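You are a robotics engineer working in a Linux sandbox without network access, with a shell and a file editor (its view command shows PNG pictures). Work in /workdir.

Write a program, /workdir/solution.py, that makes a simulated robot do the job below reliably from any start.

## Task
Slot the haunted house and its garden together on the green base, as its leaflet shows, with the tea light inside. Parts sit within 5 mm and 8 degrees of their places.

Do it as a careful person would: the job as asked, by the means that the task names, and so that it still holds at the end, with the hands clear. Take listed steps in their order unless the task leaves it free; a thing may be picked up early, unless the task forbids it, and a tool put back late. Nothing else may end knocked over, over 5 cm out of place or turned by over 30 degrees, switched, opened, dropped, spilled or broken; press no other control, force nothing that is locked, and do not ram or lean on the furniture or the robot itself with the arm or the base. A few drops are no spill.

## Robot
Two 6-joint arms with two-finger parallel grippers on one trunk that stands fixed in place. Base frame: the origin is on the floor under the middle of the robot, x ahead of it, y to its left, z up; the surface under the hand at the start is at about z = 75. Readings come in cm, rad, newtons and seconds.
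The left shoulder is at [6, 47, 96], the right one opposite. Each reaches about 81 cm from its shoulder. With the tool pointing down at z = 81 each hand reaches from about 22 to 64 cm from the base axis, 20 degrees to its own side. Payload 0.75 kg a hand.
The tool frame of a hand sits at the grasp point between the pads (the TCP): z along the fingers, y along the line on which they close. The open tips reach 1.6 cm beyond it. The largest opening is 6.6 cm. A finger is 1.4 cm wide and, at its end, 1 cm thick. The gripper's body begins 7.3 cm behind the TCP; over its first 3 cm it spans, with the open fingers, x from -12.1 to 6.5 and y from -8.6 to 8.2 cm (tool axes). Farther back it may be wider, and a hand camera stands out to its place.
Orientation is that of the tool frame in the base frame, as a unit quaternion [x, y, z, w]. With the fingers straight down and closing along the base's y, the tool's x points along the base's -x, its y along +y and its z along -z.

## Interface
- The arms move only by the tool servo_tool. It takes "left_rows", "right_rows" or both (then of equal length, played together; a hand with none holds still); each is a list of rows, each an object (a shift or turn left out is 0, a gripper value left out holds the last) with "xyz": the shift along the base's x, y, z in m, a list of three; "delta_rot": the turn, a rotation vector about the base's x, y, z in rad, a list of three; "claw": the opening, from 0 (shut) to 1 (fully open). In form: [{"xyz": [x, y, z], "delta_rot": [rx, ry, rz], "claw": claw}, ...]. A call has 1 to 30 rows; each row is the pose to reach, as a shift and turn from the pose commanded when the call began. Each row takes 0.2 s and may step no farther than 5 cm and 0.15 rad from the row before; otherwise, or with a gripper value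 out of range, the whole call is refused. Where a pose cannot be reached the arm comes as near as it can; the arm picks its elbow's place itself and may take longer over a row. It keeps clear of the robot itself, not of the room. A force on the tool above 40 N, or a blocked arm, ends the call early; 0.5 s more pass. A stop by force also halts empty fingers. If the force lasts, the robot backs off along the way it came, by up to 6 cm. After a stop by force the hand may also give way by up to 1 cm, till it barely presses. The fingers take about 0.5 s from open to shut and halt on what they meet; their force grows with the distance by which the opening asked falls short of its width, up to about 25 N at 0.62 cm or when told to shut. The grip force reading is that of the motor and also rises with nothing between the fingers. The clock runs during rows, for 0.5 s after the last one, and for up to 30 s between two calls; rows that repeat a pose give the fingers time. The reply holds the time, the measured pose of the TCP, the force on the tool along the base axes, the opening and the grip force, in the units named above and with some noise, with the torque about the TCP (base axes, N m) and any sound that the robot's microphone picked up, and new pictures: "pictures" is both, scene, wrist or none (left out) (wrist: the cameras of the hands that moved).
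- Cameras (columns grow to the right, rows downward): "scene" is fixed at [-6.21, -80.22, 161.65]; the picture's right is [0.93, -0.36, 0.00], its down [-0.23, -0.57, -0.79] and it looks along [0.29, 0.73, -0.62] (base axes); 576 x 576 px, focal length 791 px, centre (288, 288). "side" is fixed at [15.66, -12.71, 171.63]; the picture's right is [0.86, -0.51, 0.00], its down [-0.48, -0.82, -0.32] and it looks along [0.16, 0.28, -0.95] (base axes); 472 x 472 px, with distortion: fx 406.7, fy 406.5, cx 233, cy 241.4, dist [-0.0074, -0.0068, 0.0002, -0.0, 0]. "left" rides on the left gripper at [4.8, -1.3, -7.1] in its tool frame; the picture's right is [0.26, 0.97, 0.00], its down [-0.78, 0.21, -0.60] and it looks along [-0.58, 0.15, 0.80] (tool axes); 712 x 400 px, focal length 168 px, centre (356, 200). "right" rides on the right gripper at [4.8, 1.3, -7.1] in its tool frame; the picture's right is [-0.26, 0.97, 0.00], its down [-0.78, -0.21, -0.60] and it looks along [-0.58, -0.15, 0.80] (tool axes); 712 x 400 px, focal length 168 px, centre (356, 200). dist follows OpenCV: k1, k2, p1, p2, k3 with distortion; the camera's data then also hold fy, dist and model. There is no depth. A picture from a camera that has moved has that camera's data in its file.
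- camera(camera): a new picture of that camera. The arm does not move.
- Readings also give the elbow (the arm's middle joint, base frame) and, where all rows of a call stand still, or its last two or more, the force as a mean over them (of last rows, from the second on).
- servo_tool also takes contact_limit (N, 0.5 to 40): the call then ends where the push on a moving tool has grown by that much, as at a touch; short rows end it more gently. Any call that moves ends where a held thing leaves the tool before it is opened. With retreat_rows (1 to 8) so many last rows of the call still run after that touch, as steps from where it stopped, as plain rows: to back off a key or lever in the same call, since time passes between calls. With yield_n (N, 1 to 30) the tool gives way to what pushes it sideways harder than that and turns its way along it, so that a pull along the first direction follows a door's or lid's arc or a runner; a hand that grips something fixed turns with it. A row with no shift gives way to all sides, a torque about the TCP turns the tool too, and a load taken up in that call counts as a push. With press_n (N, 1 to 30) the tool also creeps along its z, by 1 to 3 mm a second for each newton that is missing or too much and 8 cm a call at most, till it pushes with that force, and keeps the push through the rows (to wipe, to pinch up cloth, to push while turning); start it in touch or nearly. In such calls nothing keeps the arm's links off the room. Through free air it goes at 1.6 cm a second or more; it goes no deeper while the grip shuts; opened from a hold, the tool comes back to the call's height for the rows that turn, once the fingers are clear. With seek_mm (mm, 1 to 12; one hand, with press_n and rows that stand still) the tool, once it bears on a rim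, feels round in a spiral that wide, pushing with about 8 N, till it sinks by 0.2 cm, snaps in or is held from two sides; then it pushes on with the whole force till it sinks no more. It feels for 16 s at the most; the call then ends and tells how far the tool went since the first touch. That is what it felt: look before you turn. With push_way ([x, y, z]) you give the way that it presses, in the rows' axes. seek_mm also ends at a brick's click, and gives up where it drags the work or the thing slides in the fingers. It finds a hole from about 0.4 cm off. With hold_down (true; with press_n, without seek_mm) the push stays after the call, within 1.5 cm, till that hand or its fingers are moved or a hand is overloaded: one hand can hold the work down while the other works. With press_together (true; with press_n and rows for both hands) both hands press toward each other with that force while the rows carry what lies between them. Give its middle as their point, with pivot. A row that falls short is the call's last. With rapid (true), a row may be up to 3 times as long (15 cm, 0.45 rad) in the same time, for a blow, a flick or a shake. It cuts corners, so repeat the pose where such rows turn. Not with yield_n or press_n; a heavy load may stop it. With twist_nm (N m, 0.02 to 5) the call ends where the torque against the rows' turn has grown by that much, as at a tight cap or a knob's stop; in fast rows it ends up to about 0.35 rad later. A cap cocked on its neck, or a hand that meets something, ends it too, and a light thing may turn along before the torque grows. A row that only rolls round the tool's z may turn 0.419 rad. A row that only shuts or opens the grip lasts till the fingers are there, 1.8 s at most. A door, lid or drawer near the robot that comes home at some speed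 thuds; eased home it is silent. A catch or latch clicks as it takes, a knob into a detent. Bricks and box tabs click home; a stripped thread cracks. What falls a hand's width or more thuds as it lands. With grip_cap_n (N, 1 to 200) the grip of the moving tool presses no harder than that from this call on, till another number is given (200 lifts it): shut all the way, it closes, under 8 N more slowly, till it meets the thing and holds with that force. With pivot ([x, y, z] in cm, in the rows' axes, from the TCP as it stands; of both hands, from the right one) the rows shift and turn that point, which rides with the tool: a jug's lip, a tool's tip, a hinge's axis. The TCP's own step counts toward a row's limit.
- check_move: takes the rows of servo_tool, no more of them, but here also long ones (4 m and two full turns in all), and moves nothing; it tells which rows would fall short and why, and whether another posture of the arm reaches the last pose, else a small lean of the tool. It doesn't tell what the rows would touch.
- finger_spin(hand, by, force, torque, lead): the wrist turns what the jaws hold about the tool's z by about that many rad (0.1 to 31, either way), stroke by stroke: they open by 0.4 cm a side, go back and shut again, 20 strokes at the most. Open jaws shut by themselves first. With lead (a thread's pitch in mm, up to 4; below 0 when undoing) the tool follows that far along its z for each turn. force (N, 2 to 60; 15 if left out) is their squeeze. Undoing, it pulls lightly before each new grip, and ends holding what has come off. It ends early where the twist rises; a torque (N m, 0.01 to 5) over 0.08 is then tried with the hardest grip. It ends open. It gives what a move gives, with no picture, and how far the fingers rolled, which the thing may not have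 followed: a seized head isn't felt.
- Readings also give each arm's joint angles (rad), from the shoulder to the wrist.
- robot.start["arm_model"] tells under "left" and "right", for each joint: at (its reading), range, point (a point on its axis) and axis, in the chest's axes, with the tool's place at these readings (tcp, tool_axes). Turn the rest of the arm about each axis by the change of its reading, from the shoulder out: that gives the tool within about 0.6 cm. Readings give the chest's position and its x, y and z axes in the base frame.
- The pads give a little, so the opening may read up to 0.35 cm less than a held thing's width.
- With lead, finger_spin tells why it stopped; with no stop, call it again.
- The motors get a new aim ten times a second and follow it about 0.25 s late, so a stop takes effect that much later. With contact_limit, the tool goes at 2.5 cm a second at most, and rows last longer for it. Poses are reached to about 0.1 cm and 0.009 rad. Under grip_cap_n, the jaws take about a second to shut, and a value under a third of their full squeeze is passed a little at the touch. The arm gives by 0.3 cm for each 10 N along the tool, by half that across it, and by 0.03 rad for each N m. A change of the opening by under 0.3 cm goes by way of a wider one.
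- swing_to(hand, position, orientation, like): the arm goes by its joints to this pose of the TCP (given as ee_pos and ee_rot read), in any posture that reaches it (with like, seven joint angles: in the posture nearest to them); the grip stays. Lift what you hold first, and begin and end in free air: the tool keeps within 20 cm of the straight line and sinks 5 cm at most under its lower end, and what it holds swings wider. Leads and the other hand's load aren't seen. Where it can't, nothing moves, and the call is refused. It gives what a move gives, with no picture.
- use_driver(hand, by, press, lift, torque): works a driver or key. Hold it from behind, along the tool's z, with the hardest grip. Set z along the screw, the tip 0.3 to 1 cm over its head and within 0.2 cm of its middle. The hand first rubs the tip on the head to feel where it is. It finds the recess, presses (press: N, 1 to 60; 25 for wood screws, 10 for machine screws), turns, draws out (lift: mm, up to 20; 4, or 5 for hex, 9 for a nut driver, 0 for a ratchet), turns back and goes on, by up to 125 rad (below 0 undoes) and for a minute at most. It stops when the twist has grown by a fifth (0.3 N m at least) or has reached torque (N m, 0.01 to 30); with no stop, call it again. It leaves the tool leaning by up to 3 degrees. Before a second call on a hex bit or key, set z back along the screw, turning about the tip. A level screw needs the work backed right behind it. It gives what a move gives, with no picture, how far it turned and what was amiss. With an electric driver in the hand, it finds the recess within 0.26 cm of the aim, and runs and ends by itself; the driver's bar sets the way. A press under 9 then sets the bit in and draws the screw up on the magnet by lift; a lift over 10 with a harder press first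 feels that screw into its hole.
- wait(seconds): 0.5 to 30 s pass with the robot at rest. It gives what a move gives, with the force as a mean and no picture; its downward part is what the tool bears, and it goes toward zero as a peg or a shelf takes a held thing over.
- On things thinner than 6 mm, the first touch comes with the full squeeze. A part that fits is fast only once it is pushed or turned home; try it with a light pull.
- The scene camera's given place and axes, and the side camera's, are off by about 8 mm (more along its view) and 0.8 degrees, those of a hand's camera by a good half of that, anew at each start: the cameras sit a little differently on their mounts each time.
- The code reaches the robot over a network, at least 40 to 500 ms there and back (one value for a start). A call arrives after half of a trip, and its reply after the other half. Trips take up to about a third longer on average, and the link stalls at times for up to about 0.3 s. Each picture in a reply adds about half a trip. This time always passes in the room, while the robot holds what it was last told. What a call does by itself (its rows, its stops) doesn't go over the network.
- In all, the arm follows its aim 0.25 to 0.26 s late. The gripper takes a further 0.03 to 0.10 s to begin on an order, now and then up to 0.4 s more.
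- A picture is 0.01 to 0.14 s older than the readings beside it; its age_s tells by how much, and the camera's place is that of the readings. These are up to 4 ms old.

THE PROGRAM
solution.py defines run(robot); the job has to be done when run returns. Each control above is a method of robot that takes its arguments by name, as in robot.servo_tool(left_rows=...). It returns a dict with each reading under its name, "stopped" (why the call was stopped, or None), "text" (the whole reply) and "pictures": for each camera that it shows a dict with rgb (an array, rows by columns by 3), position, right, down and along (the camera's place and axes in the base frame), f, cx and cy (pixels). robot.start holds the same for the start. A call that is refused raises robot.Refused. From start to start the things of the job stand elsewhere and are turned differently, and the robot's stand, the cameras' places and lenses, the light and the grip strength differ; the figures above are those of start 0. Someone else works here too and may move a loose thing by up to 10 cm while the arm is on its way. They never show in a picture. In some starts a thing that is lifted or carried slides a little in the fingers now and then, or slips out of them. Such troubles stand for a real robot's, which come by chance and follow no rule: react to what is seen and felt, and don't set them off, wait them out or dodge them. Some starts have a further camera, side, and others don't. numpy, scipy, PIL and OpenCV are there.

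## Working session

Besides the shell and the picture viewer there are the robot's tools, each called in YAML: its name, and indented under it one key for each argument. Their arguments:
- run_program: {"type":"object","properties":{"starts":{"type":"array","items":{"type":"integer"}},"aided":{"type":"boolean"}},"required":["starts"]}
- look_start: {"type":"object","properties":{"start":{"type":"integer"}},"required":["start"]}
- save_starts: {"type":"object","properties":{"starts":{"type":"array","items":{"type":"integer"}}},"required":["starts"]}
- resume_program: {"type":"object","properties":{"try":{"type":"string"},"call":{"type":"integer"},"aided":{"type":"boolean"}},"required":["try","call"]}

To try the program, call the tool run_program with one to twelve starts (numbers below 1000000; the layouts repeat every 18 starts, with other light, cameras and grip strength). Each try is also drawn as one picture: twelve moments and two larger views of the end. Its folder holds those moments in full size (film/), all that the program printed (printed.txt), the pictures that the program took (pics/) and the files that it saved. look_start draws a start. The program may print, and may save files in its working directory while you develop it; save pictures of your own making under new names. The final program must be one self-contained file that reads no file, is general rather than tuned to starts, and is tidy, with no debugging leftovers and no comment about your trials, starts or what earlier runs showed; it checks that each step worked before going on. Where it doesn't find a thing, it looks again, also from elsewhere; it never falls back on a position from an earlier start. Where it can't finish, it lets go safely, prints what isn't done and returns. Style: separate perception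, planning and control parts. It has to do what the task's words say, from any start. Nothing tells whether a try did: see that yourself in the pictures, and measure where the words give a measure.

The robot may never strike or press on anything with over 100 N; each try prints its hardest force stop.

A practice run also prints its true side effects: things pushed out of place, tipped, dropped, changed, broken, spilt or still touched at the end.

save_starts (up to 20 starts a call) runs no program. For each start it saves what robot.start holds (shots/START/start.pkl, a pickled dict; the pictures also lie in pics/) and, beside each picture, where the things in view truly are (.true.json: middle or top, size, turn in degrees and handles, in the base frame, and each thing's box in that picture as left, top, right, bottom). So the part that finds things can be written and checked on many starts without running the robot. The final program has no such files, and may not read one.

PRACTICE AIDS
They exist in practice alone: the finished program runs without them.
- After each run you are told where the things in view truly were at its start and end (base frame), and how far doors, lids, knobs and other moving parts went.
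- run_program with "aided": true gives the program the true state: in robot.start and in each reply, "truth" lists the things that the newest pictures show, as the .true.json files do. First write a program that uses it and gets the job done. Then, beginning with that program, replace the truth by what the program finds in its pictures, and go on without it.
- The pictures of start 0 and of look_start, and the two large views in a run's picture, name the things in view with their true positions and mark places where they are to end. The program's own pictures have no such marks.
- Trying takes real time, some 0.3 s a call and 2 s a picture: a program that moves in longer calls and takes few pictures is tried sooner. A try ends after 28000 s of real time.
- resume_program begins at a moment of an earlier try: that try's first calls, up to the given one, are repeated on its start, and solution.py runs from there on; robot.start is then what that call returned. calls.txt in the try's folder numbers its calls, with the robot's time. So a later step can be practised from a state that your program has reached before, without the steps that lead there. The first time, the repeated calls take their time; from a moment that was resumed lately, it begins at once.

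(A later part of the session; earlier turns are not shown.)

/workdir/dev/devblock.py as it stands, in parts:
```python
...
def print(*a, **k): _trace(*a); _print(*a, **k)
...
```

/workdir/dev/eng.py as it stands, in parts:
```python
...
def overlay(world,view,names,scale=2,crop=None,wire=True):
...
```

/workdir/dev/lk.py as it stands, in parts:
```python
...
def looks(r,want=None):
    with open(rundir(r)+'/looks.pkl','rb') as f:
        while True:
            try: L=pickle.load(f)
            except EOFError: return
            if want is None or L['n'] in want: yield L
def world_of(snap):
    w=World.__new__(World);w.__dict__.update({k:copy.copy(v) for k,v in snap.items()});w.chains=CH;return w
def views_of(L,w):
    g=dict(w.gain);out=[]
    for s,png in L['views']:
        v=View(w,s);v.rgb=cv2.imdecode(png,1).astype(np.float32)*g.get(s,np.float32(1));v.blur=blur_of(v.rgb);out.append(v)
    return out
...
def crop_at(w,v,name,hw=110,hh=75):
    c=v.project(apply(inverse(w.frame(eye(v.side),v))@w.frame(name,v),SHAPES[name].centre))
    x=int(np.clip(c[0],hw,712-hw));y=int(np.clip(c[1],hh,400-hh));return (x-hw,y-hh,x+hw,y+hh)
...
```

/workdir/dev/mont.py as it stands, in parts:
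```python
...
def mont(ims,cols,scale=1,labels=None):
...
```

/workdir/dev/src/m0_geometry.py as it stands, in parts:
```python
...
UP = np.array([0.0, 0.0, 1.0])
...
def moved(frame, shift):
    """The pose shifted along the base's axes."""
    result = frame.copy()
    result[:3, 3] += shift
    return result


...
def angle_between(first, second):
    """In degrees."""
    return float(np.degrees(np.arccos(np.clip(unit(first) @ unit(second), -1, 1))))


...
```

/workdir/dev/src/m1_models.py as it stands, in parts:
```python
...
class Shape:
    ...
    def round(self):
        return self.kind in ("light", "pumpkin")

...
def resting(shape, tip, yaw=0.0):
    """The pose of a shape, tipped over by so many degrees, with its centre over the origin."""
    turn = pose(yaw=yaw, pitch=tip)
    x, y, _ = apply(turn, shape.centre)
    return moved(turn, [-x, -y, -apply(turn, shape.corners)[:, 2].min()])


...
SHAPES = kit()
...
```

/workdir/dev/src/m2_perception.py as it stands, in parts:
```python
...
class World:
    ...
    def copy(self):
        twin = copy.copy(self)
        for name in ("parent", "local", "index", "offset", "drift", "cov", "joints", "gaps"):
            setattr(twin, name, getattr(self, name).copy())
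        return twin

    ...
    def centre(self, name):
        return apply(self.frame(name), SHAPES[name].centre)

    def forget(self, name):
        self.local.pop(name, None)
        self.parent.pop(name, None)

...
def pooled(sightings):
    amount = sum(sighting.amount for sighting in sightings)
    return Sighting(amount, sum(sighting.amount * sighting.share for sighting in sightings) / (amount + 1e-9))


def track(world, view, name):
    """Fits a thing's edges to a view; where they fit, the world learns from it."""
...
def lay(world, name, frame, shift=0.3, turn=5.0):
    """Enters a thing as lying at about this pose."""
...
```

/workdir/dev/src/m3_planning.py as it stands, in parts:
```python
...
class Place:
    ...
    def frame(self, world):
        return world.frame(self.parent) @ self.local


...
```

View /workdir/dev/a.png

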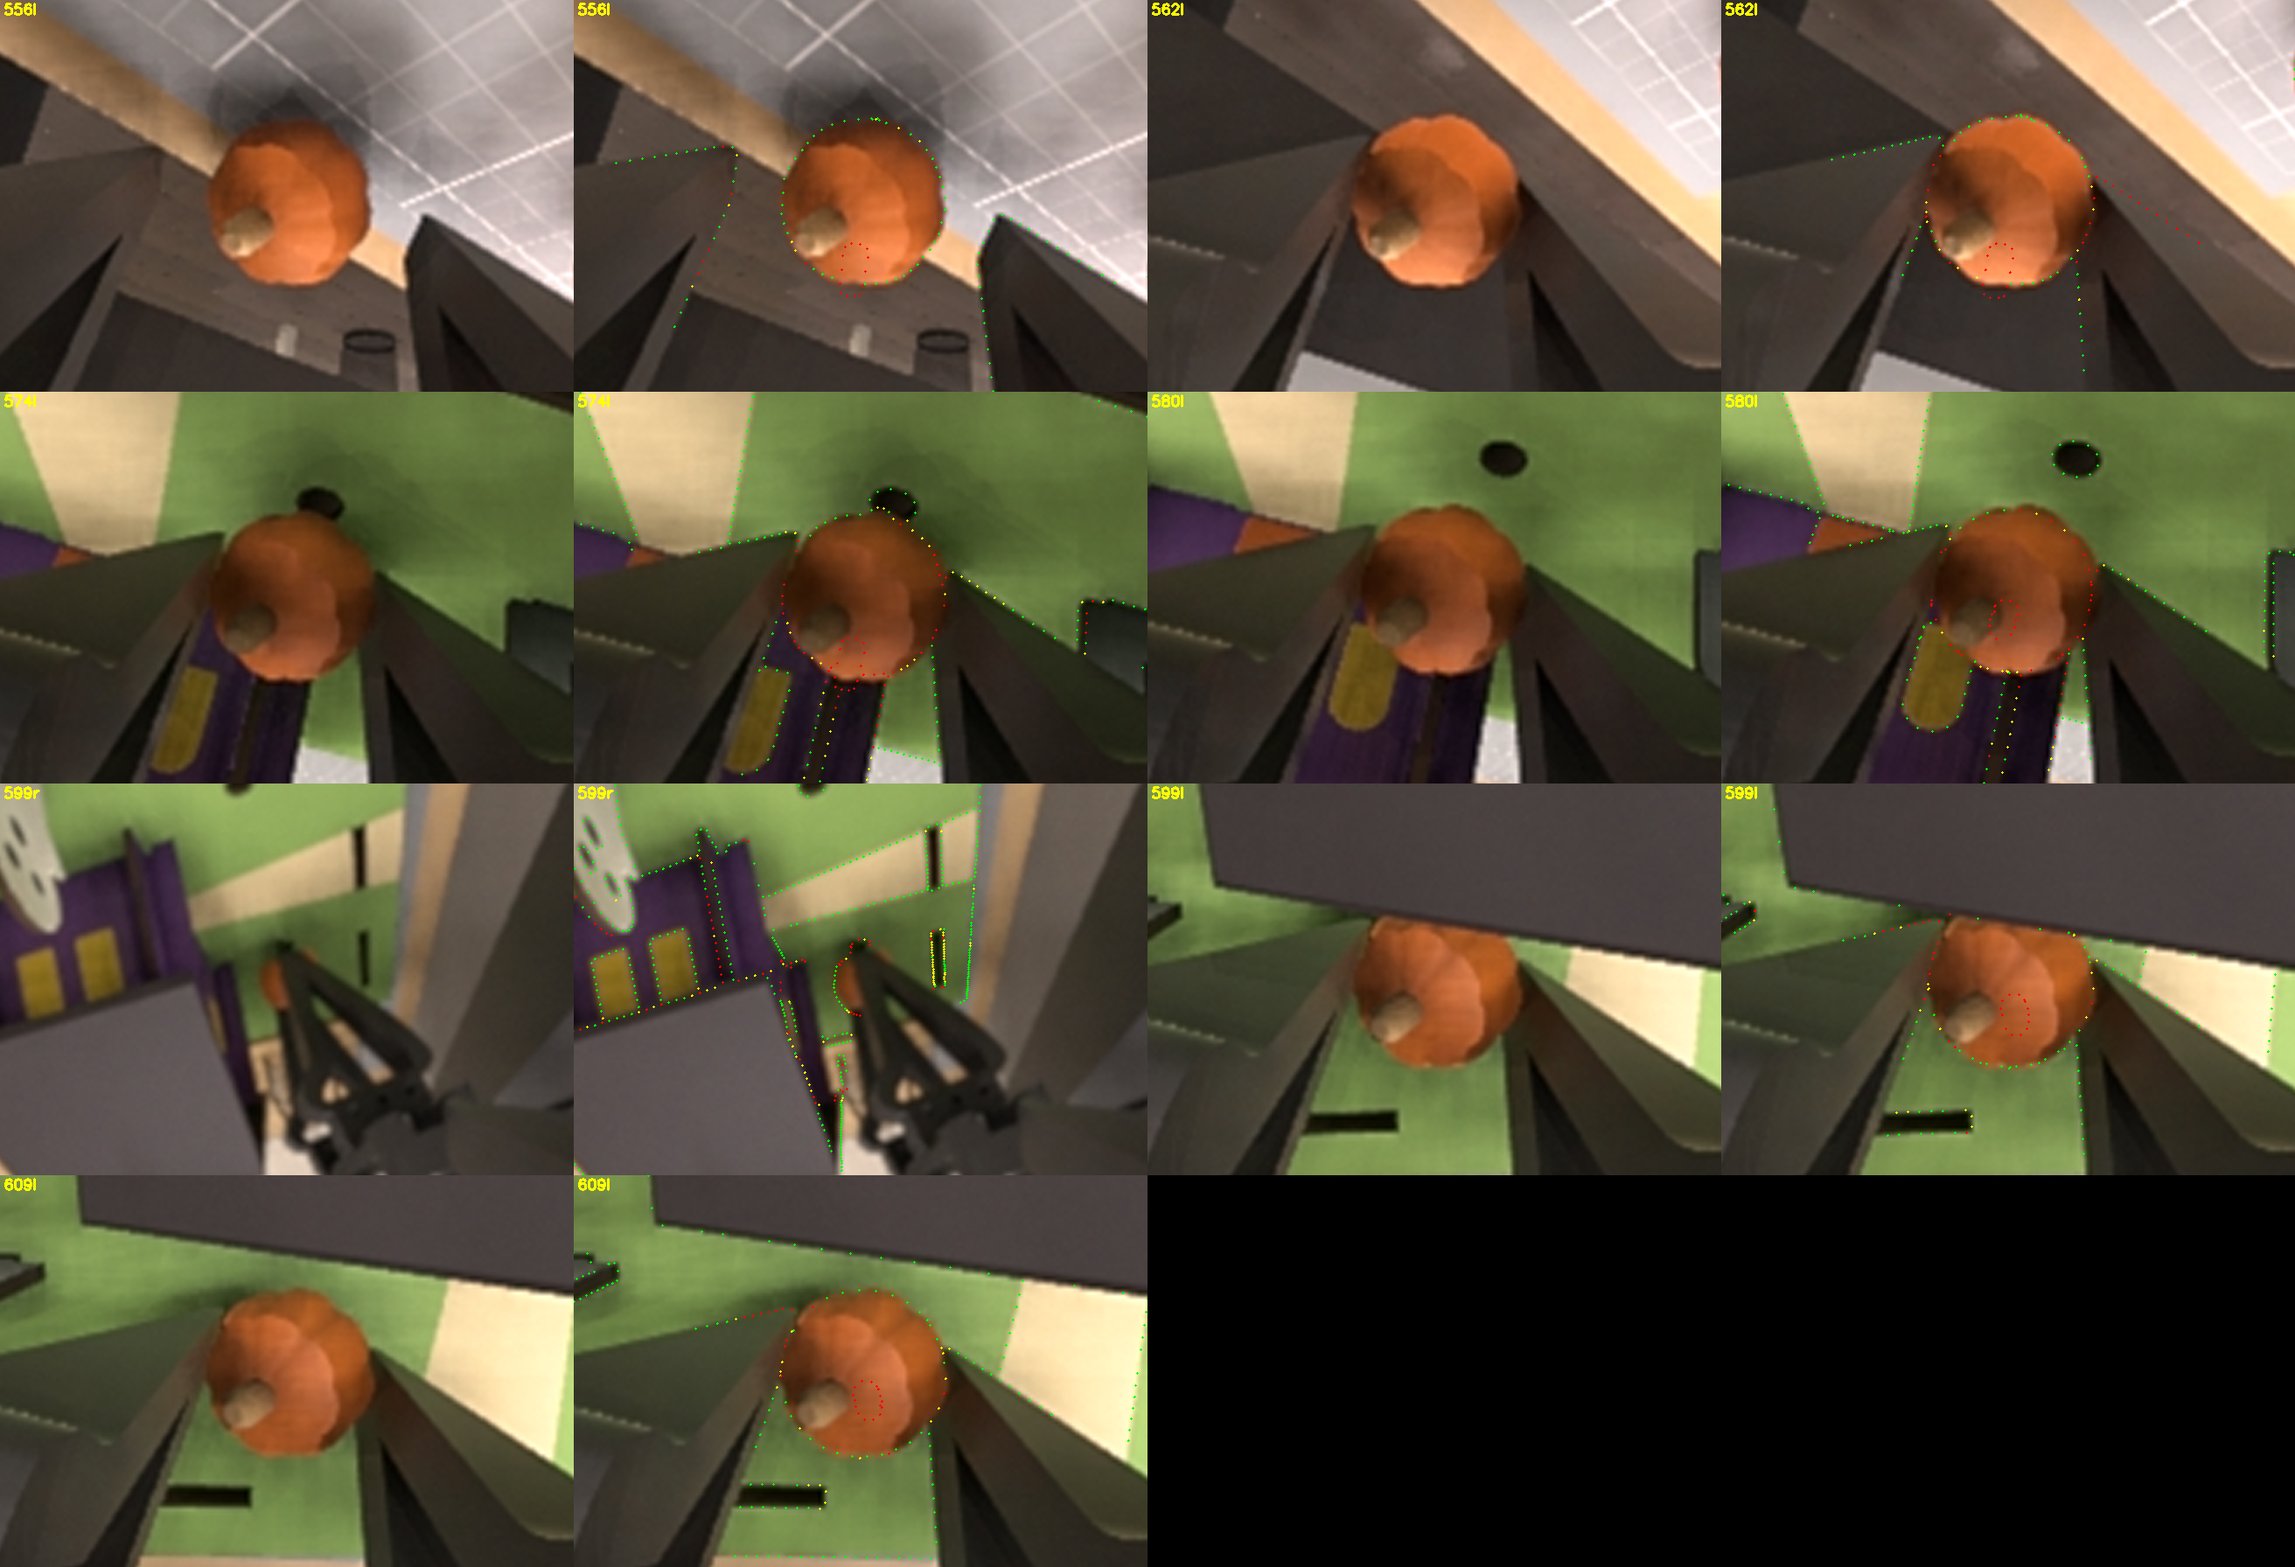

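```bash
cd /workdir && sed -n 330,483p dev/src/m2*.py; sed -n 506,721p dev/src/m2*.py
```

```text
    table = np.concatenate(pieces)
    table = table[(table[:, 2] > 1.5) & view.holds(view.project(table[:, :3]), 5)]
    point, step, (own_material, own_item) = table[:, :3], table[:, 3:6], table[:, 6:].T
    pixel = view.project(point)
    run = view.project(point + step / 2) - view.project(point - step / 2)
    normal = unit(np.c_[-run[:, 1], run[:, 0]])
    probes = pixel[:, None] + PROBES[:, None] * normal[:, None]
    item, material, rise, _ = (found.reshape(-1, len(PROBES))
                               for found in render(view, camera, items, probes.reshape(-1, 2)))
    material = np.where(material == PAPER, OPEN, material) if name != "leaflet" else material
    colour = shaded(material, rise)
    bias, contrast, blend = blurred_edges(colour, view.blur)
    good = ((item[:, INSIDE] == own_item) & (material[:, INSIDE] == own_material) & (contrast > 22) &
            (material[:, INSIDE] != material[:, INSIDE + 1]) & (material[:, 1:-1] != HIDDEN).all(1))
    pull = np.c_[normal * view.focal, -(normal * (pixel - view.middle)).sum(1)] / point[:, 2:]
    to_thing = inverse(world.frame(name, view)) @ camera
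    pull = pull @ to_thing[:3, :3].T
    rows = np.c_[pull, np.cross(apply(to_thing, point), pull)]
    weight = np.minimum(np.linalg.norm(run, axis=1) / 3, 2) * np.clip(contrast / 80, 0.3, 1)
    known = (blend * (material != OPEN)[:, None]).sum(2) > 0.7
    return Edges(*(column[good] for column in (
        pixel + bias[:, None] * normal, normal, rows, weight, blend @ colour, known)))


TONE_ERROR = np.array([0.36, 0.14, 0.165])


def edge_candidates(view, edges, reach, most=4):
    """The offsets along each normal at which the picture has an edge, and how well each fits."""
    offsets = np.arange(-2 * reach - 5, 2 * reach + 6) / 2
    line = edges.pixel[:, None] + offsets[:, None] * edges.normal[:, None]
    along = (edges.normal[:, ::-1] * [1, -1])[:, None]
    profile = sum(view.sample(line + shift * along) for shift in (-0.8, 0, 0.8)) / 3
    slope = 2 * np.linalg.norm(gaussian_filter1d(profile, 1.2, axis=1, order=1), axis=2)
    before, at, after = slope[:, 3:-5], slope[:, 4:-4], slope[:, 5:-3]
    tones = tone(gaussian_filter1d(profile, 0.8, axis=1), 30)
    misfit = np.stack([tones[:, 1:-7], tones[:, 7:-1]], 2) - tone(edges.colour, 30)[:, None]
    cost = (((misfit / TONE_ERROR) ** 2).sum(3) * edges.known[:, None]).sum(2) / 2
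    step_cost = (((misfit[:, :, 0] - misfit[:, :, 1]) / TONE_ERROR) ** 2).sum(2)
    cost += np.where(edges.known.all(1)[:, None], step_cost / 2, cost + 0.5)
    brightness = (profile[:, 4:-4].mean(2) + 40) / 140
    fit = np.exp(-cost / 2) * np.clip((at / brightness - 5) / 14, 0, 1) * ((at > before) & (at >= after))
    place = offsets[4:-4] + 0.25 * (before - after) / np.minimum(before - 2 * at + after, -1e-6)
    best = np.argsort(-fit, axis=1)[:, :most]
    return np.take_along_axis(place, best, 1), np.take_along_axis(fit, best, 1)


EDGE_NOISE = 0.55
CLUTTER = 0.06
CLEAR = 0.62
INDEPENDENT_EDGES = 45
MODEL_ERROR = np.diag(spread(0.012, 0.05) ** 2)


def fit_twist(edges, places, fits, prior, start, explore):
    """The twist that lays the edges on most of their candidates, by soft matching.

    `places` count from the twist zero. With `explore`, it sets out from many draws of the prior.
    Returns the twist, its information, how well each edge is matched and the log likelihood.
    """
    rows, weight = edges.rows, edges.weight * min(1.0, INDEPENDENT_EDGES / edges.weight.sum())
    squares = (rows[:, :, None] * rows[:, None]).reshape(len(rows), 36)
    stiffness = np.linalg.inv(prior)
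    twists, widths = start[None], [1.0, 0.7, EDGE_NOISE, EDGE_NOISE, EDGE_NOISE]
    if explore:
        draws = np.random.default_rng(0).standard_normal((explore, 6)) @ np.linalg.cholesky(prior).T
        twists, widths = np.r_[twists, draws], [3.0, 2.2, 1.5] + widths
    for width in widths:
        pull = fits * np.exp(-0.5 * ((places - (twists @ rows.T)[..., None]) / width) ** 2)
        total = pull.sum(2) + CLUTTER
        match = 1 - CLUTTER / total
        likelihood = np.log(total / CLUTTER) @ weight - 0.5 * ((twists @ stiffness) * twists).sum(1)
        if width < 2 and len(twists) > 12:
            best = np.argsort(-likelihood)[:max(12, len(twists) // 2)]
            twists, pull, total, match, likelihood = (
                array[best] for array in (twists, pull, total, match, likelihood))
        information = ((match * weight) @ squares).reshape(-1, 6, 6) / width ** 2
        demand = ((pull * places).sum(2) / total * weight) @ rows / width ** 2
        twists = np.linalg.solve(information + stiffness, demand[..., None])[..., 0]
    best = likelihood.argmax()
    return twists[best], information[best], match[best], likelihood[best]


@dataclass
class Sighting:
    """How many edges of a thing a view should show, and which share of them it does."""

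    amount: float = 0.0
    share: float = 0.0

    def __bool__(self):
        return bool(self.amount >= 6 and self.share >= 0.42 + 1.2 / self.amount)

    @property
    def clear(self):
        return bool(self) and self.share > CLEAR


def pooled(sightings):
    amount = sum(sighting.amount for sighting in sightings)
    return Sighting(amount, sum(sighting.amount * sighting.share for sighting in sightings) / (amount + 1e-9))


def track(world, view, name):
    """Fits a thing's edges to a view; where they fit, the world learns from it."""
    rows = world.relative_rows(name, eye(view.side), view)
    prior = rows @ world.cov @ rows.T + 1e-12 * np.eye(6)
    gain = world.cov @ rows.T @ np.linalg.inv(prior)
    twist, trial, sighting = np.zeros(6), world, Sighting()
    for attempt in range(5):
        edges = visible_edges(trial, view, name)
        if edges.weight.sum() < 4:
            return Sighting(edges.weight.sum())
        doubt = np.percentile(np.sqrt(((edges.rows @ prior) * edges.rows).sum(1)), 80)
        reach = int(np.clip(2.5 * doubt / (1 + attempt) + 2, 3, 22))
        places, fits = edge_candidates(view, edges, reach)
        explore = int(min(25 * doubt, 120)) if doubt > 0.8 and attempt < 2 else 0
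        fitted, information, match, _ = fit_twist(
            edges, places + (edges.rows @ twist)[:, None], fits, prior, twist, explore)
        shift, twist = np.abs(edges.rows @ (fitted - twist)).mean(), fitted
        sighting = Sighting(edges.weight.sum(), match @ edges.weight / edges.weight.sum())
        if shift < 0.45:
            break
        trial = world.copy()
        trial.nudge(gain @ twist)
    if sighting:
        world.absorb(rows, twist, information @ np.linalg.inv(np.eye(6) + MODEL_ERROR @ information))
    return sighting


def track_best(world, views, name, trials, enough):
    """Fits a thing in each (handicap, world) of `trials` till it fits well enough, and adopts the best."""
    results = []
    for handicap, trial in trials:
        sightings = [track(trial, view, name) for view in views]
        results.append((any(sightings), pooled(sightings).share - handicap, trial, sightings))
        if any(sightings) and pooled(sightings).share > enough:
            break
    seen, _, trial, sightings = max(results, key=lambda result: result[:2])
    if seen:
        world.adopt(trial)
    return sightings


def fit_mount(world, views):
    """Finds how a hand's camera sits, from views of its fingers at several gaps. Returns whether it did."""
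    side, trials = views[0].side, []
    for shift in itertools.product((0, -0.45, 0.45), (0, -0.45, 0.45), (0, -0.8, 0.8, -1.6, 1.6)):
        trial = world.copy()
        trial.put(eye(side), side, CAMERA_MOUNT[side] @ pose(*shift), MOUNT_ERROR)
        trials.append((0.0, trial))
    return pooled(track_best(world, views, side, trials, 0.82)).clear




BOARDS = ("base", "wall rack", "garden rack")
BENCH = np.array([(17.0, -40.0), (72.0, 52.0)])
COLOUR_SPREAD = np.array([0.34, 0.11, 0.12])


def ground(world, spots):
    """The height of the table, or of the board on it, at these places."""
    spots = np.c_[np.atleast_2d(spots)[:, :2], np.zeros(len(np.atleast_2d(spots)))]
    height = np.full(len(spots), TABLE_Z)
    for name in BOARDS:
        if name in world.local:
            local = apply(inverse(world.frame(name)), spots)[:, :2]
            height[(np.abs(local) < SHAPES[name].corners.max(0)[:2]).all(1)] = TABLE_Z + BOARD
    return height


def bedded(world, shape, frame):
    """The pose to which a shape settles from about this one, where it may lie across a board's edge."""
    for _ in range(2):
        points = apply(frame, shape.points[::2])
        middle = points.mean(0)
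        rise, along_x, along_y = linprog(
            [1, 0, 0], -np.c_[np.ones(len(points)), (points - middle)[:, :2]], points[:, 2] - ground(world, points),
            bounds=[(None, None), (-0.3, 0.3), (-0.3, 0.3)]).x
        frame = from_twist([*middle + rise * UP, along_y, -along_x, 0]) @ moved(frame, -middle)
    return frame


class Evidence:
    """How much better than by chance, or by the known things, a material explains each pixel."""

    def __init__(self, world, view):
        self.view, self.maps = view, {}
        self.camera = world.frame(eye(view.side), view)
        self.tones = tone(cv2.GaussianBlur(view.rgb, (0, 0), 0.7))
        cells = np.clip((self.tones - [2.4, -1.6, -1.6]) / COLOUR_SPREAD, 0, 31.9).astype(int)
        counts = np.bincount((cells @ [1024, 32, 1]).ravel(), minlength=32 ** 3).reshape(32, 32, 32)
        density = gaussian_filter(counts / counts.sum(), 0.8)[tuple(np.moveaxis(cells, -1, 0))]
        pixels = np.stack(np.meshgrid(*(np.arange(0, size, 2) + 0.5 for size in view.size)), -1)
        _, material, rise, depth = (
            found.reshape(pixels.shape[:2]).repeat(2, 0).repeat(2, 1)
            for found in render(view, self.camera, world.scene(view), pixels.reshape(-1, 2), 1))
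        self.depth = cv2.erode(depth.astype(np.float32), np.ones((3, 3)))
        expected, explained = tone(shaded(material, rise)), 0
        for shift in ((0, 0), (3, 0), (-3, 0), (0, 3), (0, -3)):
            known = np.roll(material != OPEN, shift, (0, 1))
            explained = np.maximum(explained, known * self._density(np.roll(expected, shift, (0, 1))))
        self.chance = density + explained + 2e-4 + 0.01 * (material == PAPER)

    def _density(self, expected):
        return np.exp(-0.5 * (((self.tones - expected) / COLOUR_SPREAD) ** 2).sum(-1)) / 15.7

    def map(self, material, rise):
        if (material, rise) not in self.maps:
            density = self._density(tone(shaded(material, np.array(rise))))
            self.maps[material, rise] = np.log(0.2 + np.minimum(0.8 * density / self.chance, 12))
        return self.maps[material, rise]

    def weigh(self, skin, rest, shifts, floor=-np.inf):
        """The evidence for a surface in this pose at each of these shifts, and its visible area."""
        points, normals = apply(rest, skin[:, :3]), skin[:, 3:6] @ rest[:3, :3].T
        result = np.zeros((2, len(shifts)))
        looks = np.where(normals[:, 2] > -0.8, 3 * skin[:, 6] + np.round(2 * np.maximum(normals[:, 2], 0)), -1)
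        for look in np.unique(looks[looks >= 0]).astype(int):
            chosen = looks == look
            rays = (points[chosen] + (shifts - self.camera[:3, 3])[:, None]).astype(np.float32)
            seen = rays @ self.camera[:3, :3].astype(np.float32)
            pixels = self.view.project(seen)
            column, row = np.moveaxis(np.clip(pixels + 0.5, 0, self.view.size - 1).astype(int), -1, 0)
            weight = np.maximum(-(unit(rays) * normals[chosen]).sum(2), 0) * skin[chosen, 7]
            weight *= self.view.holds(pixels) & (seen[..., 2] > 2) & (seen[..., 2] < self.depth[row, column] + 0.8)
            evidence = np.maximum(self.map(look // 3, look % 3 / 2)[row, column], floor)
            result += (weight * evidence).sum(1), weight.sum(1)
        return result

    def of(self, world, name, skin):
        """The evidence for a thing where another world has it, and its visible area."""
        self.camera = world.frame(eye(self.view.side), self.view)
        return self.weigh(skin, world.frame(name), np.zeros((1, 3)))[:, 0]


def contents(world, name):
    """The parts that stand in a board, or that come in it, with their places."""
    if name in world.local:
        return {part: world.local[part] for part in world.things() if world.parent[part] == name}
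    return {plate: place for plate, (rack, place) in RACKED.items() if rack == name}


def full_skin(name, riders):
    """The surface of a thing together with that of its contents."""
    skins = [SHAPES[name].skin]
    for part, place in riders.items():
        skin = SHAPES[part].skin[::4]
        skins.append(np.c_[apply(place, skin[:, :3]), skin[:, 3:6] @ place[:3, :3].T, skin[:, 6], 12 * skin[:, 7]])
    return np.concatenate(skins)


def thinned(skin, count):
    return skin[np.random.default_rng(0).permutation(len(skin))[:count]]


def likely_poses(world, evidences, name, skin, bounds, decoys, most=5):
    """The poses on the bench, within these bounds, in which a thing best explains the colours."""
    shape, found = SHAPES[name], []
    pitch = np.clip(shape.radius / 12, 0.3, 1.0)
    spots = np.stack(np.meshgrid(*(np.arange(low, high, pitch) for low, high in bounds.T)), -1).reshape(-1, 2)
    spots = np.c_[spots, np.full(len(spots), TABLE_Z) if name in BOARDS else ground(world, spots)]
    rough = sum(evidence.weigh(thinned(skin, 50), resting(shape, shape.rests[0], yaw), spots[::2], 0)[0]
                for evidence in evidences for yaw in ((0,) if shape.round else (0, 90)))
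    near = np.zeros(len(spots), bool)
    for decoy in decoys:
        rough[np.linalg.norm((spots[::2] - decoy)[:, :2], axis=1) < 3] = -1
    for _ in range(4):
        distance = np.linalg.norm(spots - spots[::2][rough.argmax()], axis=1)
        near |= distance < 0.25 * shape.radius + 1.5 * pitch
        rough[distance[::2] < 0.5 * shape.radius + 1] = -1
    skin = thinned(skin, 220)
    for tip in shape.rests:
        for yaw in np.arange(0, 360 if tip or not shape.round else 1, 20 if shape.round else 8):
            rest = resting(shape, tip, yaw)
            total = sum(evidence.weigh(skin, rest, spots[near])[0] for evidence in evidences)
            found += [(total[k], moved(rest, spots[near][k])) for k in np.argsort(-total)[:8]]
    if shape.kind in ("plate", "roof"):
        around = np.array(list(itertools.product(np.arange(-1.5, 1.6, 0.5), np.arange(-1.5, 1.6, 0.5), [0])))
        for _, frame in sorted(found, key=lambda entry: -entry[0])[:120:3]:
            if np.ptp(ground(world, apply(frame, shape.corners))):
                frame = bedded(world, shape, frame)
                total = sum(evidence.weigh(skin, frame, around)[0] for evidence in evidences)
                found.append((total.max(), bedded(world, shape, moved(frame, around[total.argmax()]))))
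    kept = []
    for total, frame in sorted(found, key=lambda entry: -entry[0]):
        if len(kept) < most and total > 0 and all(
                mismatch(shape, frame, other) > 0.4 * shape.radius for other in kept):
            kept.append(frame)
    return kept


def mismatch(shape, first, second):
    """How far two poses of a shape are apart at most, apart from its symmetry."""
    points = shape.corners * [0, 0, 1] if shape.round else shape.corners
    return min(np.linalg.norm(apply(first @ pose(yaw=yaw), points) - apply(second, points), axis=1).max()
               for yaw in ((0,) if shape.kind == "fixture" else (0, 180)))


def lay(world, name, frame, shift=0.3, turn=5.0):
    """Enters a thing as lying at about this pose."""
    shape = SHAPES[name]
    centre = pose(*apply(frame, shape.centre))
    steady = shape.kind not in ("pumpkin", "plate") and angle_between(frame[:3, 2], UP) < 1.5
    wobble = 0.08 if steady else 4.0 if shape.round else 2.5
    doubt = spread((shift, shift, 0.02 + 0.03 * wobble), (wobble, wobble, turn))
    world.put(name, None, frame, doubt, inverse(frame) @ centre)


def overlaps(world, name, decoys):
    """Whether a thing lies where another of its kind does, or a decoy."""
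    twins = [world.centre(thing) for thing in world.things() if thing != name and SHAPES[thing] is SHAPES[name]]
    return any(np.linalg.norm(spot - world.centre(name)) < 2 for spot in [*twins, *decoys])


def rolled(world, name):
    """All the poses in which a round thing may lie at its spot, which its outline hardly tells apart."""
    shape, centre = SHAPES[name], world.centre(name)
    spot = np.r_[centre[:2], ground(world, centre)]
    return [moved(resting(shape, tip, yaw), spot) for tip in shape.rests for yaw in range(0, 360 if tip else 1, 24)]


@dataclass
class Fit:
    """A world with a thing entered in it, the share of its edges that show and what its colours say."""

    world: World
    share: float
    colour: float


def find(world, views, name, around=None, guesses=(), least=0.45, decoys=()):
    """Searches views for a thing and enters it if it is there.

    It is sought lying on the bench, near `around` or anywhere, and at each (parent, pose) of `guesses`,
    but not at the spots of `decoys`. The `least` share of its edges has to show, and more where its
    colours speak less for it.
    """
    def fitted(candidates):
        for parent, local in candidates:
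            trial = blank.copy()
            if parent is None:
                lay(trial, name, local, np.clip(shape.radius / 16, 0.3, 1.0), 12 if shape.round else 4)
            else:
                trial.put(name, parent, local, spread(0.25, 3))
            for part, place in riders.items():
                trial.put(part, name, place, IN_SLOT)
            sightings = [track(trial, view, name) for view in views]
            amount = pooled(sightings).amount
            matched = sum(sighting.amount * sighting.share for sighting in sightings if sighting)
            total, area = sum(evidence.of(trial, name, skin) for evidence in evidences)
            needed = max(least, 0.68 - 0.5 * total / (area + 1e-9))
            if matched > max(needed * amount, 4 * shape.radius) and total > -0.4 * area:
                if not overlaps(trial, name, decoys):
                    yield Fit(trial, matched / amount, total + 0.4 * area)

    shape, riders, blank = SHAPES[name], contents(world, name), world.copy()
    for thing in (name, *riders):
        blank.forget(thing)
    bounds = BENCH if around is None else np.clip(around[:2] + [[-13], [13]], *BENCH)
    skin, evidences = full_skin(name, riders), [Evidence(blank, view) for view in views]
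    lying = [(None, frame) for frame in likely_poses(blank, evidences, name, skin, bounds, decoys)]
    best = max(fitted([*guesses, *lying]), key=lambda fit: fit.colour * fit.share ** 2, default=None)
    if best and shape.kind == "pumpkin" and best.world.parent[name] is None:
        others = fitted((None, frame) for frame in rolled(best.world, name))
        best = max([best, *others], key=lambda fit: fit.share + 0.04 * (fit is best))
    if best:
        world.adopt(best.world)
    return best is not None
```

```bash
cd /workdir && python3 dev/lk.py 043.103 529,533,535,547,549,553 4 both 6
```

```text
(no output)
```

View /workdir/dev/a.png

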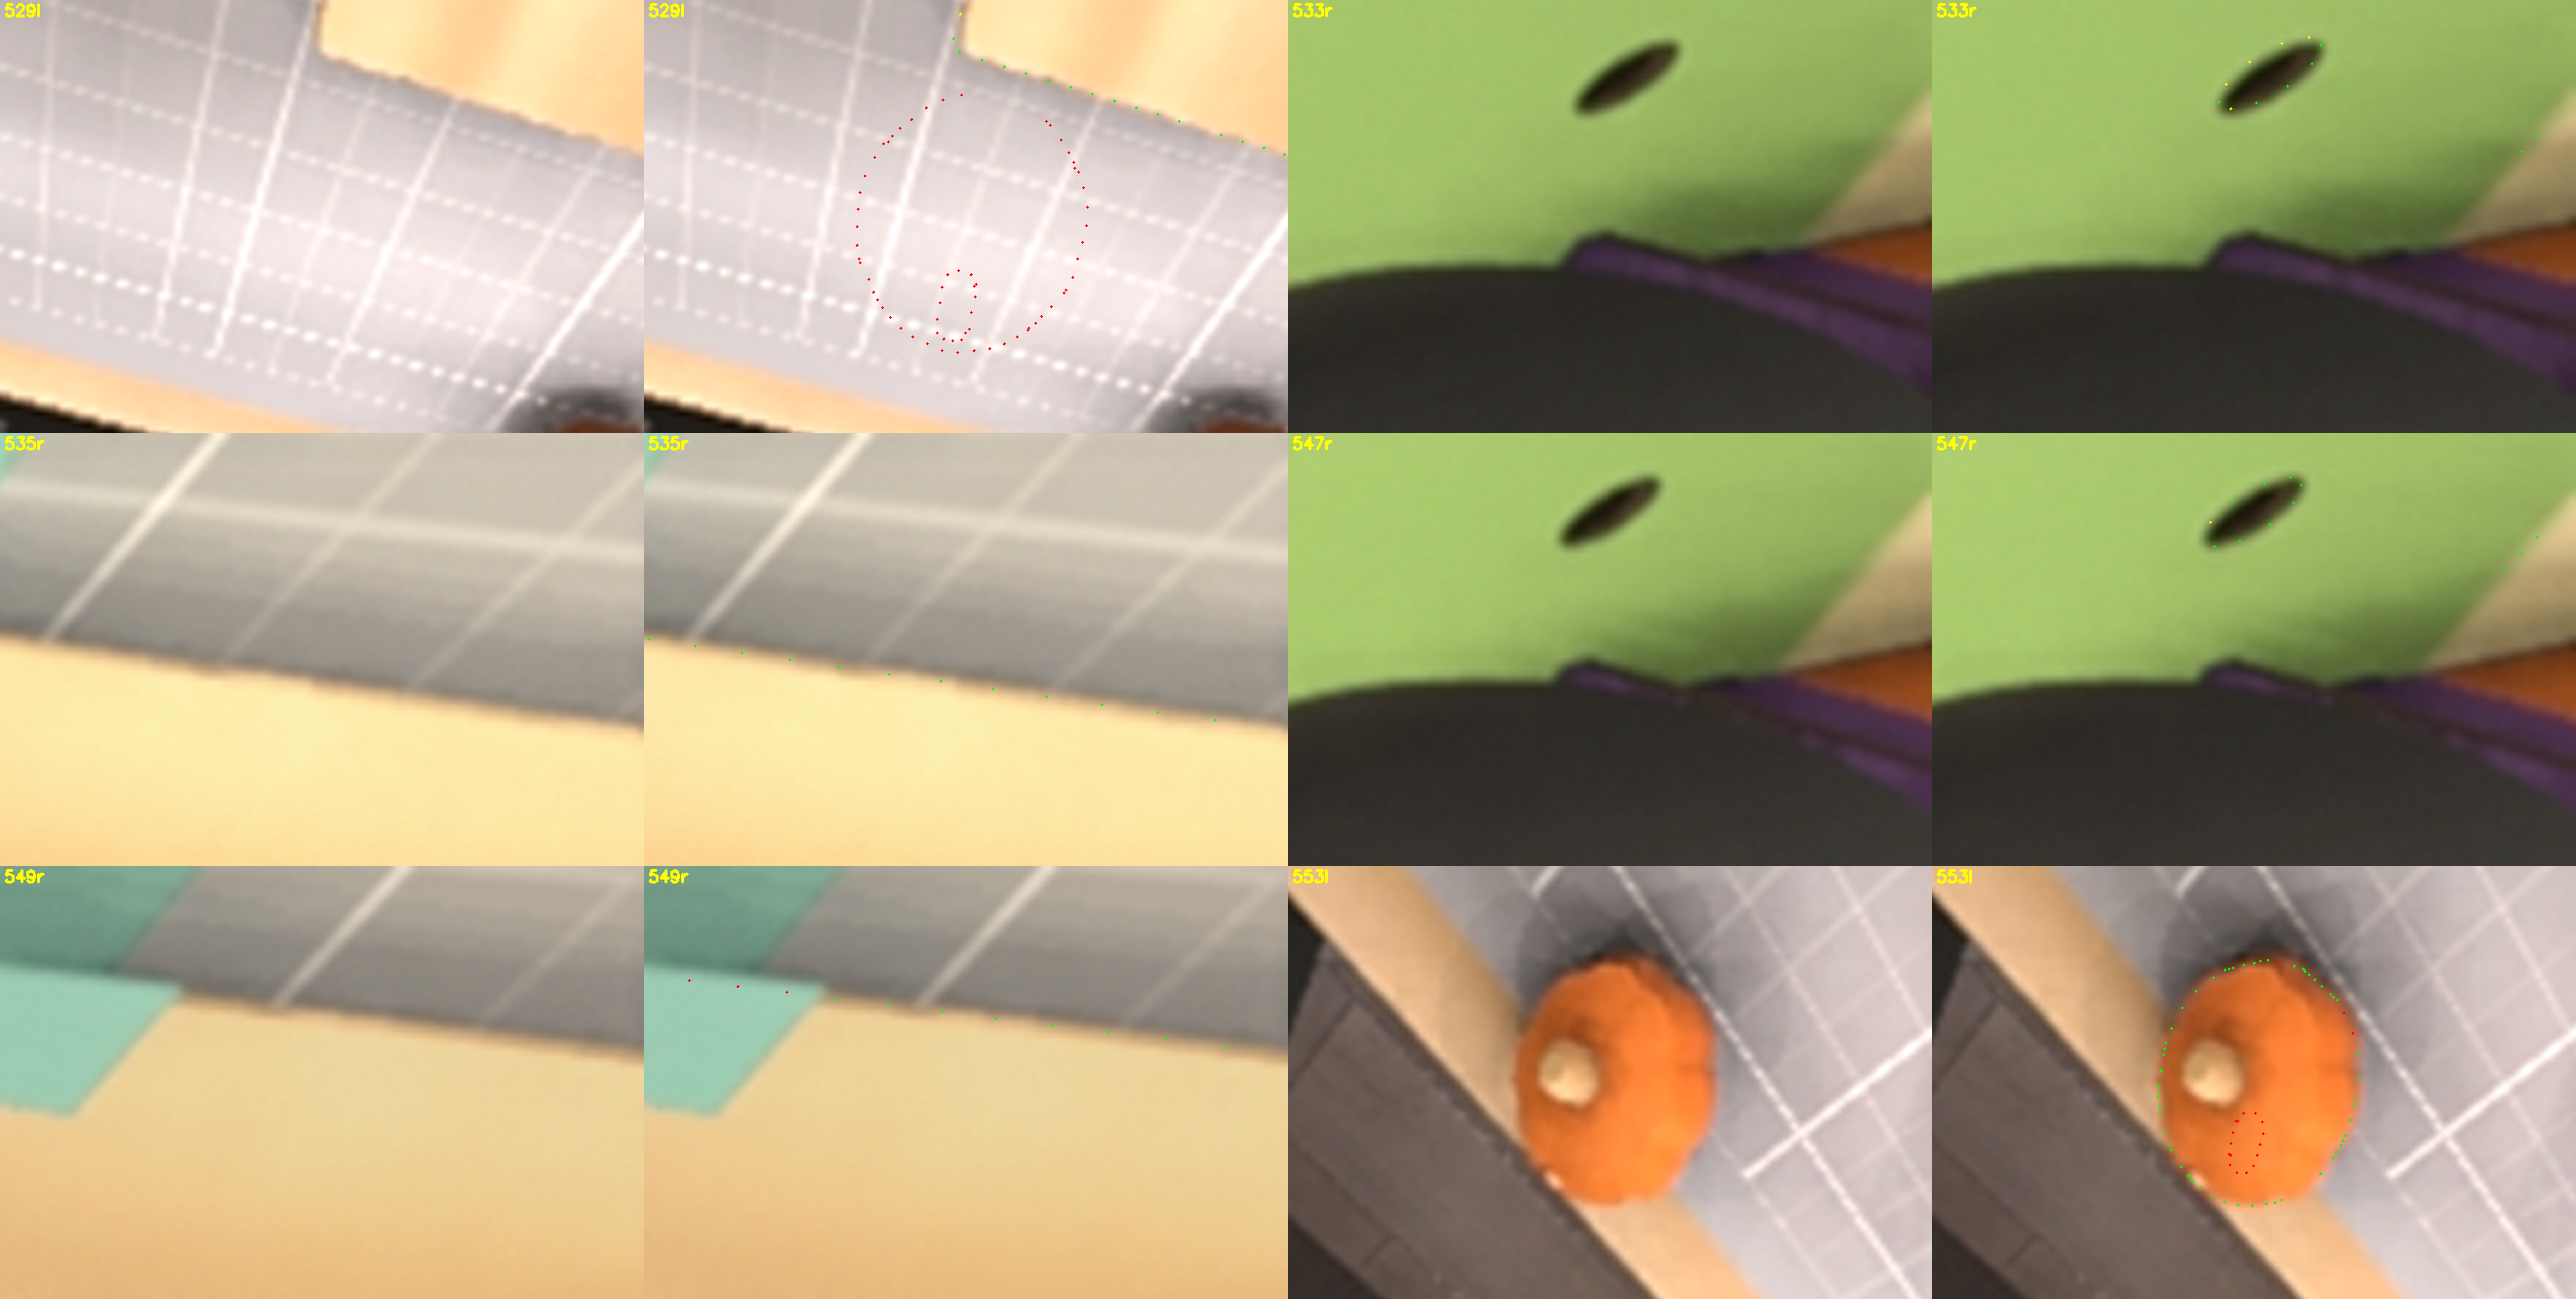

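```bash
cd /workdir && cat > dev/v1.py <<'E'
import sys;sys.path.insert(0,'dev')
from lk import *
import lk
name='first pumpkin'
Ls={L['n']:L for L in looks('043.103',[533,535,547,549,553,556])}
ims=[];lab=[]
for pair in ((533,535),(547,549),(553,556)):
    w=world_of(Ls[pair[1]]['after']);vs=sum((views_of(Ls[n],w) for n in pair),[])
    shape=SHAPES[name];c=w.centre(name);spot=np.r_[c[:2],75.0];res=[]
    blank=w.copy();blank.forget(name)
    for tip in (0,48,80,110,130,150,170):
        best=None
        for yaw in range(0,360 if tip else 1,24):
            t=blank.copy();lay(t,name,moved(resting(shape,tip,yaw),spot),0.3,12)
            s=pooled([track(t,v,name) for v in vs])
            if best is None or s.share>best[0]: best=(s.share,t,yaw)
        t=best[1];res.append(best)
        print(pair,tip,round(best[0],2),best[2],round(angle_between(t.frame(name)[:3,2],UP)),t.centre(name).round(2))
    t=max(res,key=lambda r:r[0])[1]
    for v,n in zip(vs,pair):
        cr=crop_at(t,v,name,45,35);ims+=[overlay(t,v,[],6,cr),overlay(t,v,[name],6,cr)];lab+=[str(n)]*2
cv2.imwrite('dev/a.png',mont(ims,4,1,lab))
E
python3 dev/v1.py
```

```text
(533, 535) 0 0.35 0 5 [23.46 -7.   77.12]
(533, 535) 48 0.53 0 48 [22.29 -7.86 76.53]
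(533, 535) 80 0.5 312 71 [22.28 -7.82 76.55]
(533, 535) 110 0.51 72 93 [22.35 -7.91 76.66]
(533, 535) 130 0.57 240 138 [22.37 -7.82 76.63]
(533, 535) 150 0.53 72 153 [22.39 -7.9  76.76]
(533, 535) 170 0.52 168 168 [22.43 -7.84 76.76]
(547, 549) 0 0.39 0 4 [23.2  -7.58 76.85]
(547, 549) 48 0.52 216 33 [22.44 -7.86 76.48]
(547, 549) 80 0.51 120 65 [22.44 -7.99 76.58]
(547, 549) 110 0.49 168 113 [23.17 -7.62 76.75]
(547, 549) 130 0.47 24 132 [22.26 -7.96 76.73]
(547, 549) 150 0.42 48 154 [23.11 -7.66 76.94]
(547, 549) 170 0.39 48 171 [23.16 -7.62 76.93]
(553, 556) 0 0.29 0 4 [22.67 -7.9  76.56]
(553, 556) 48 0.34 48 51 [22.63 -7.94 76.54]
(553, 556) 80 0.37 240 83 [22.71 -7.84 76.58]
(553, 556) 110 0.34 48 107 [22.59 -7.97 76.61]
(553, 556) 130 0.42 264 138 [22.66 -7.85 76.63]
(553, 556) 150 0.4 264 139 [22.67 -7.85 76.67]
(553, 556) 170 0.33 240 164 [22.69 -7.87 76.72]
```

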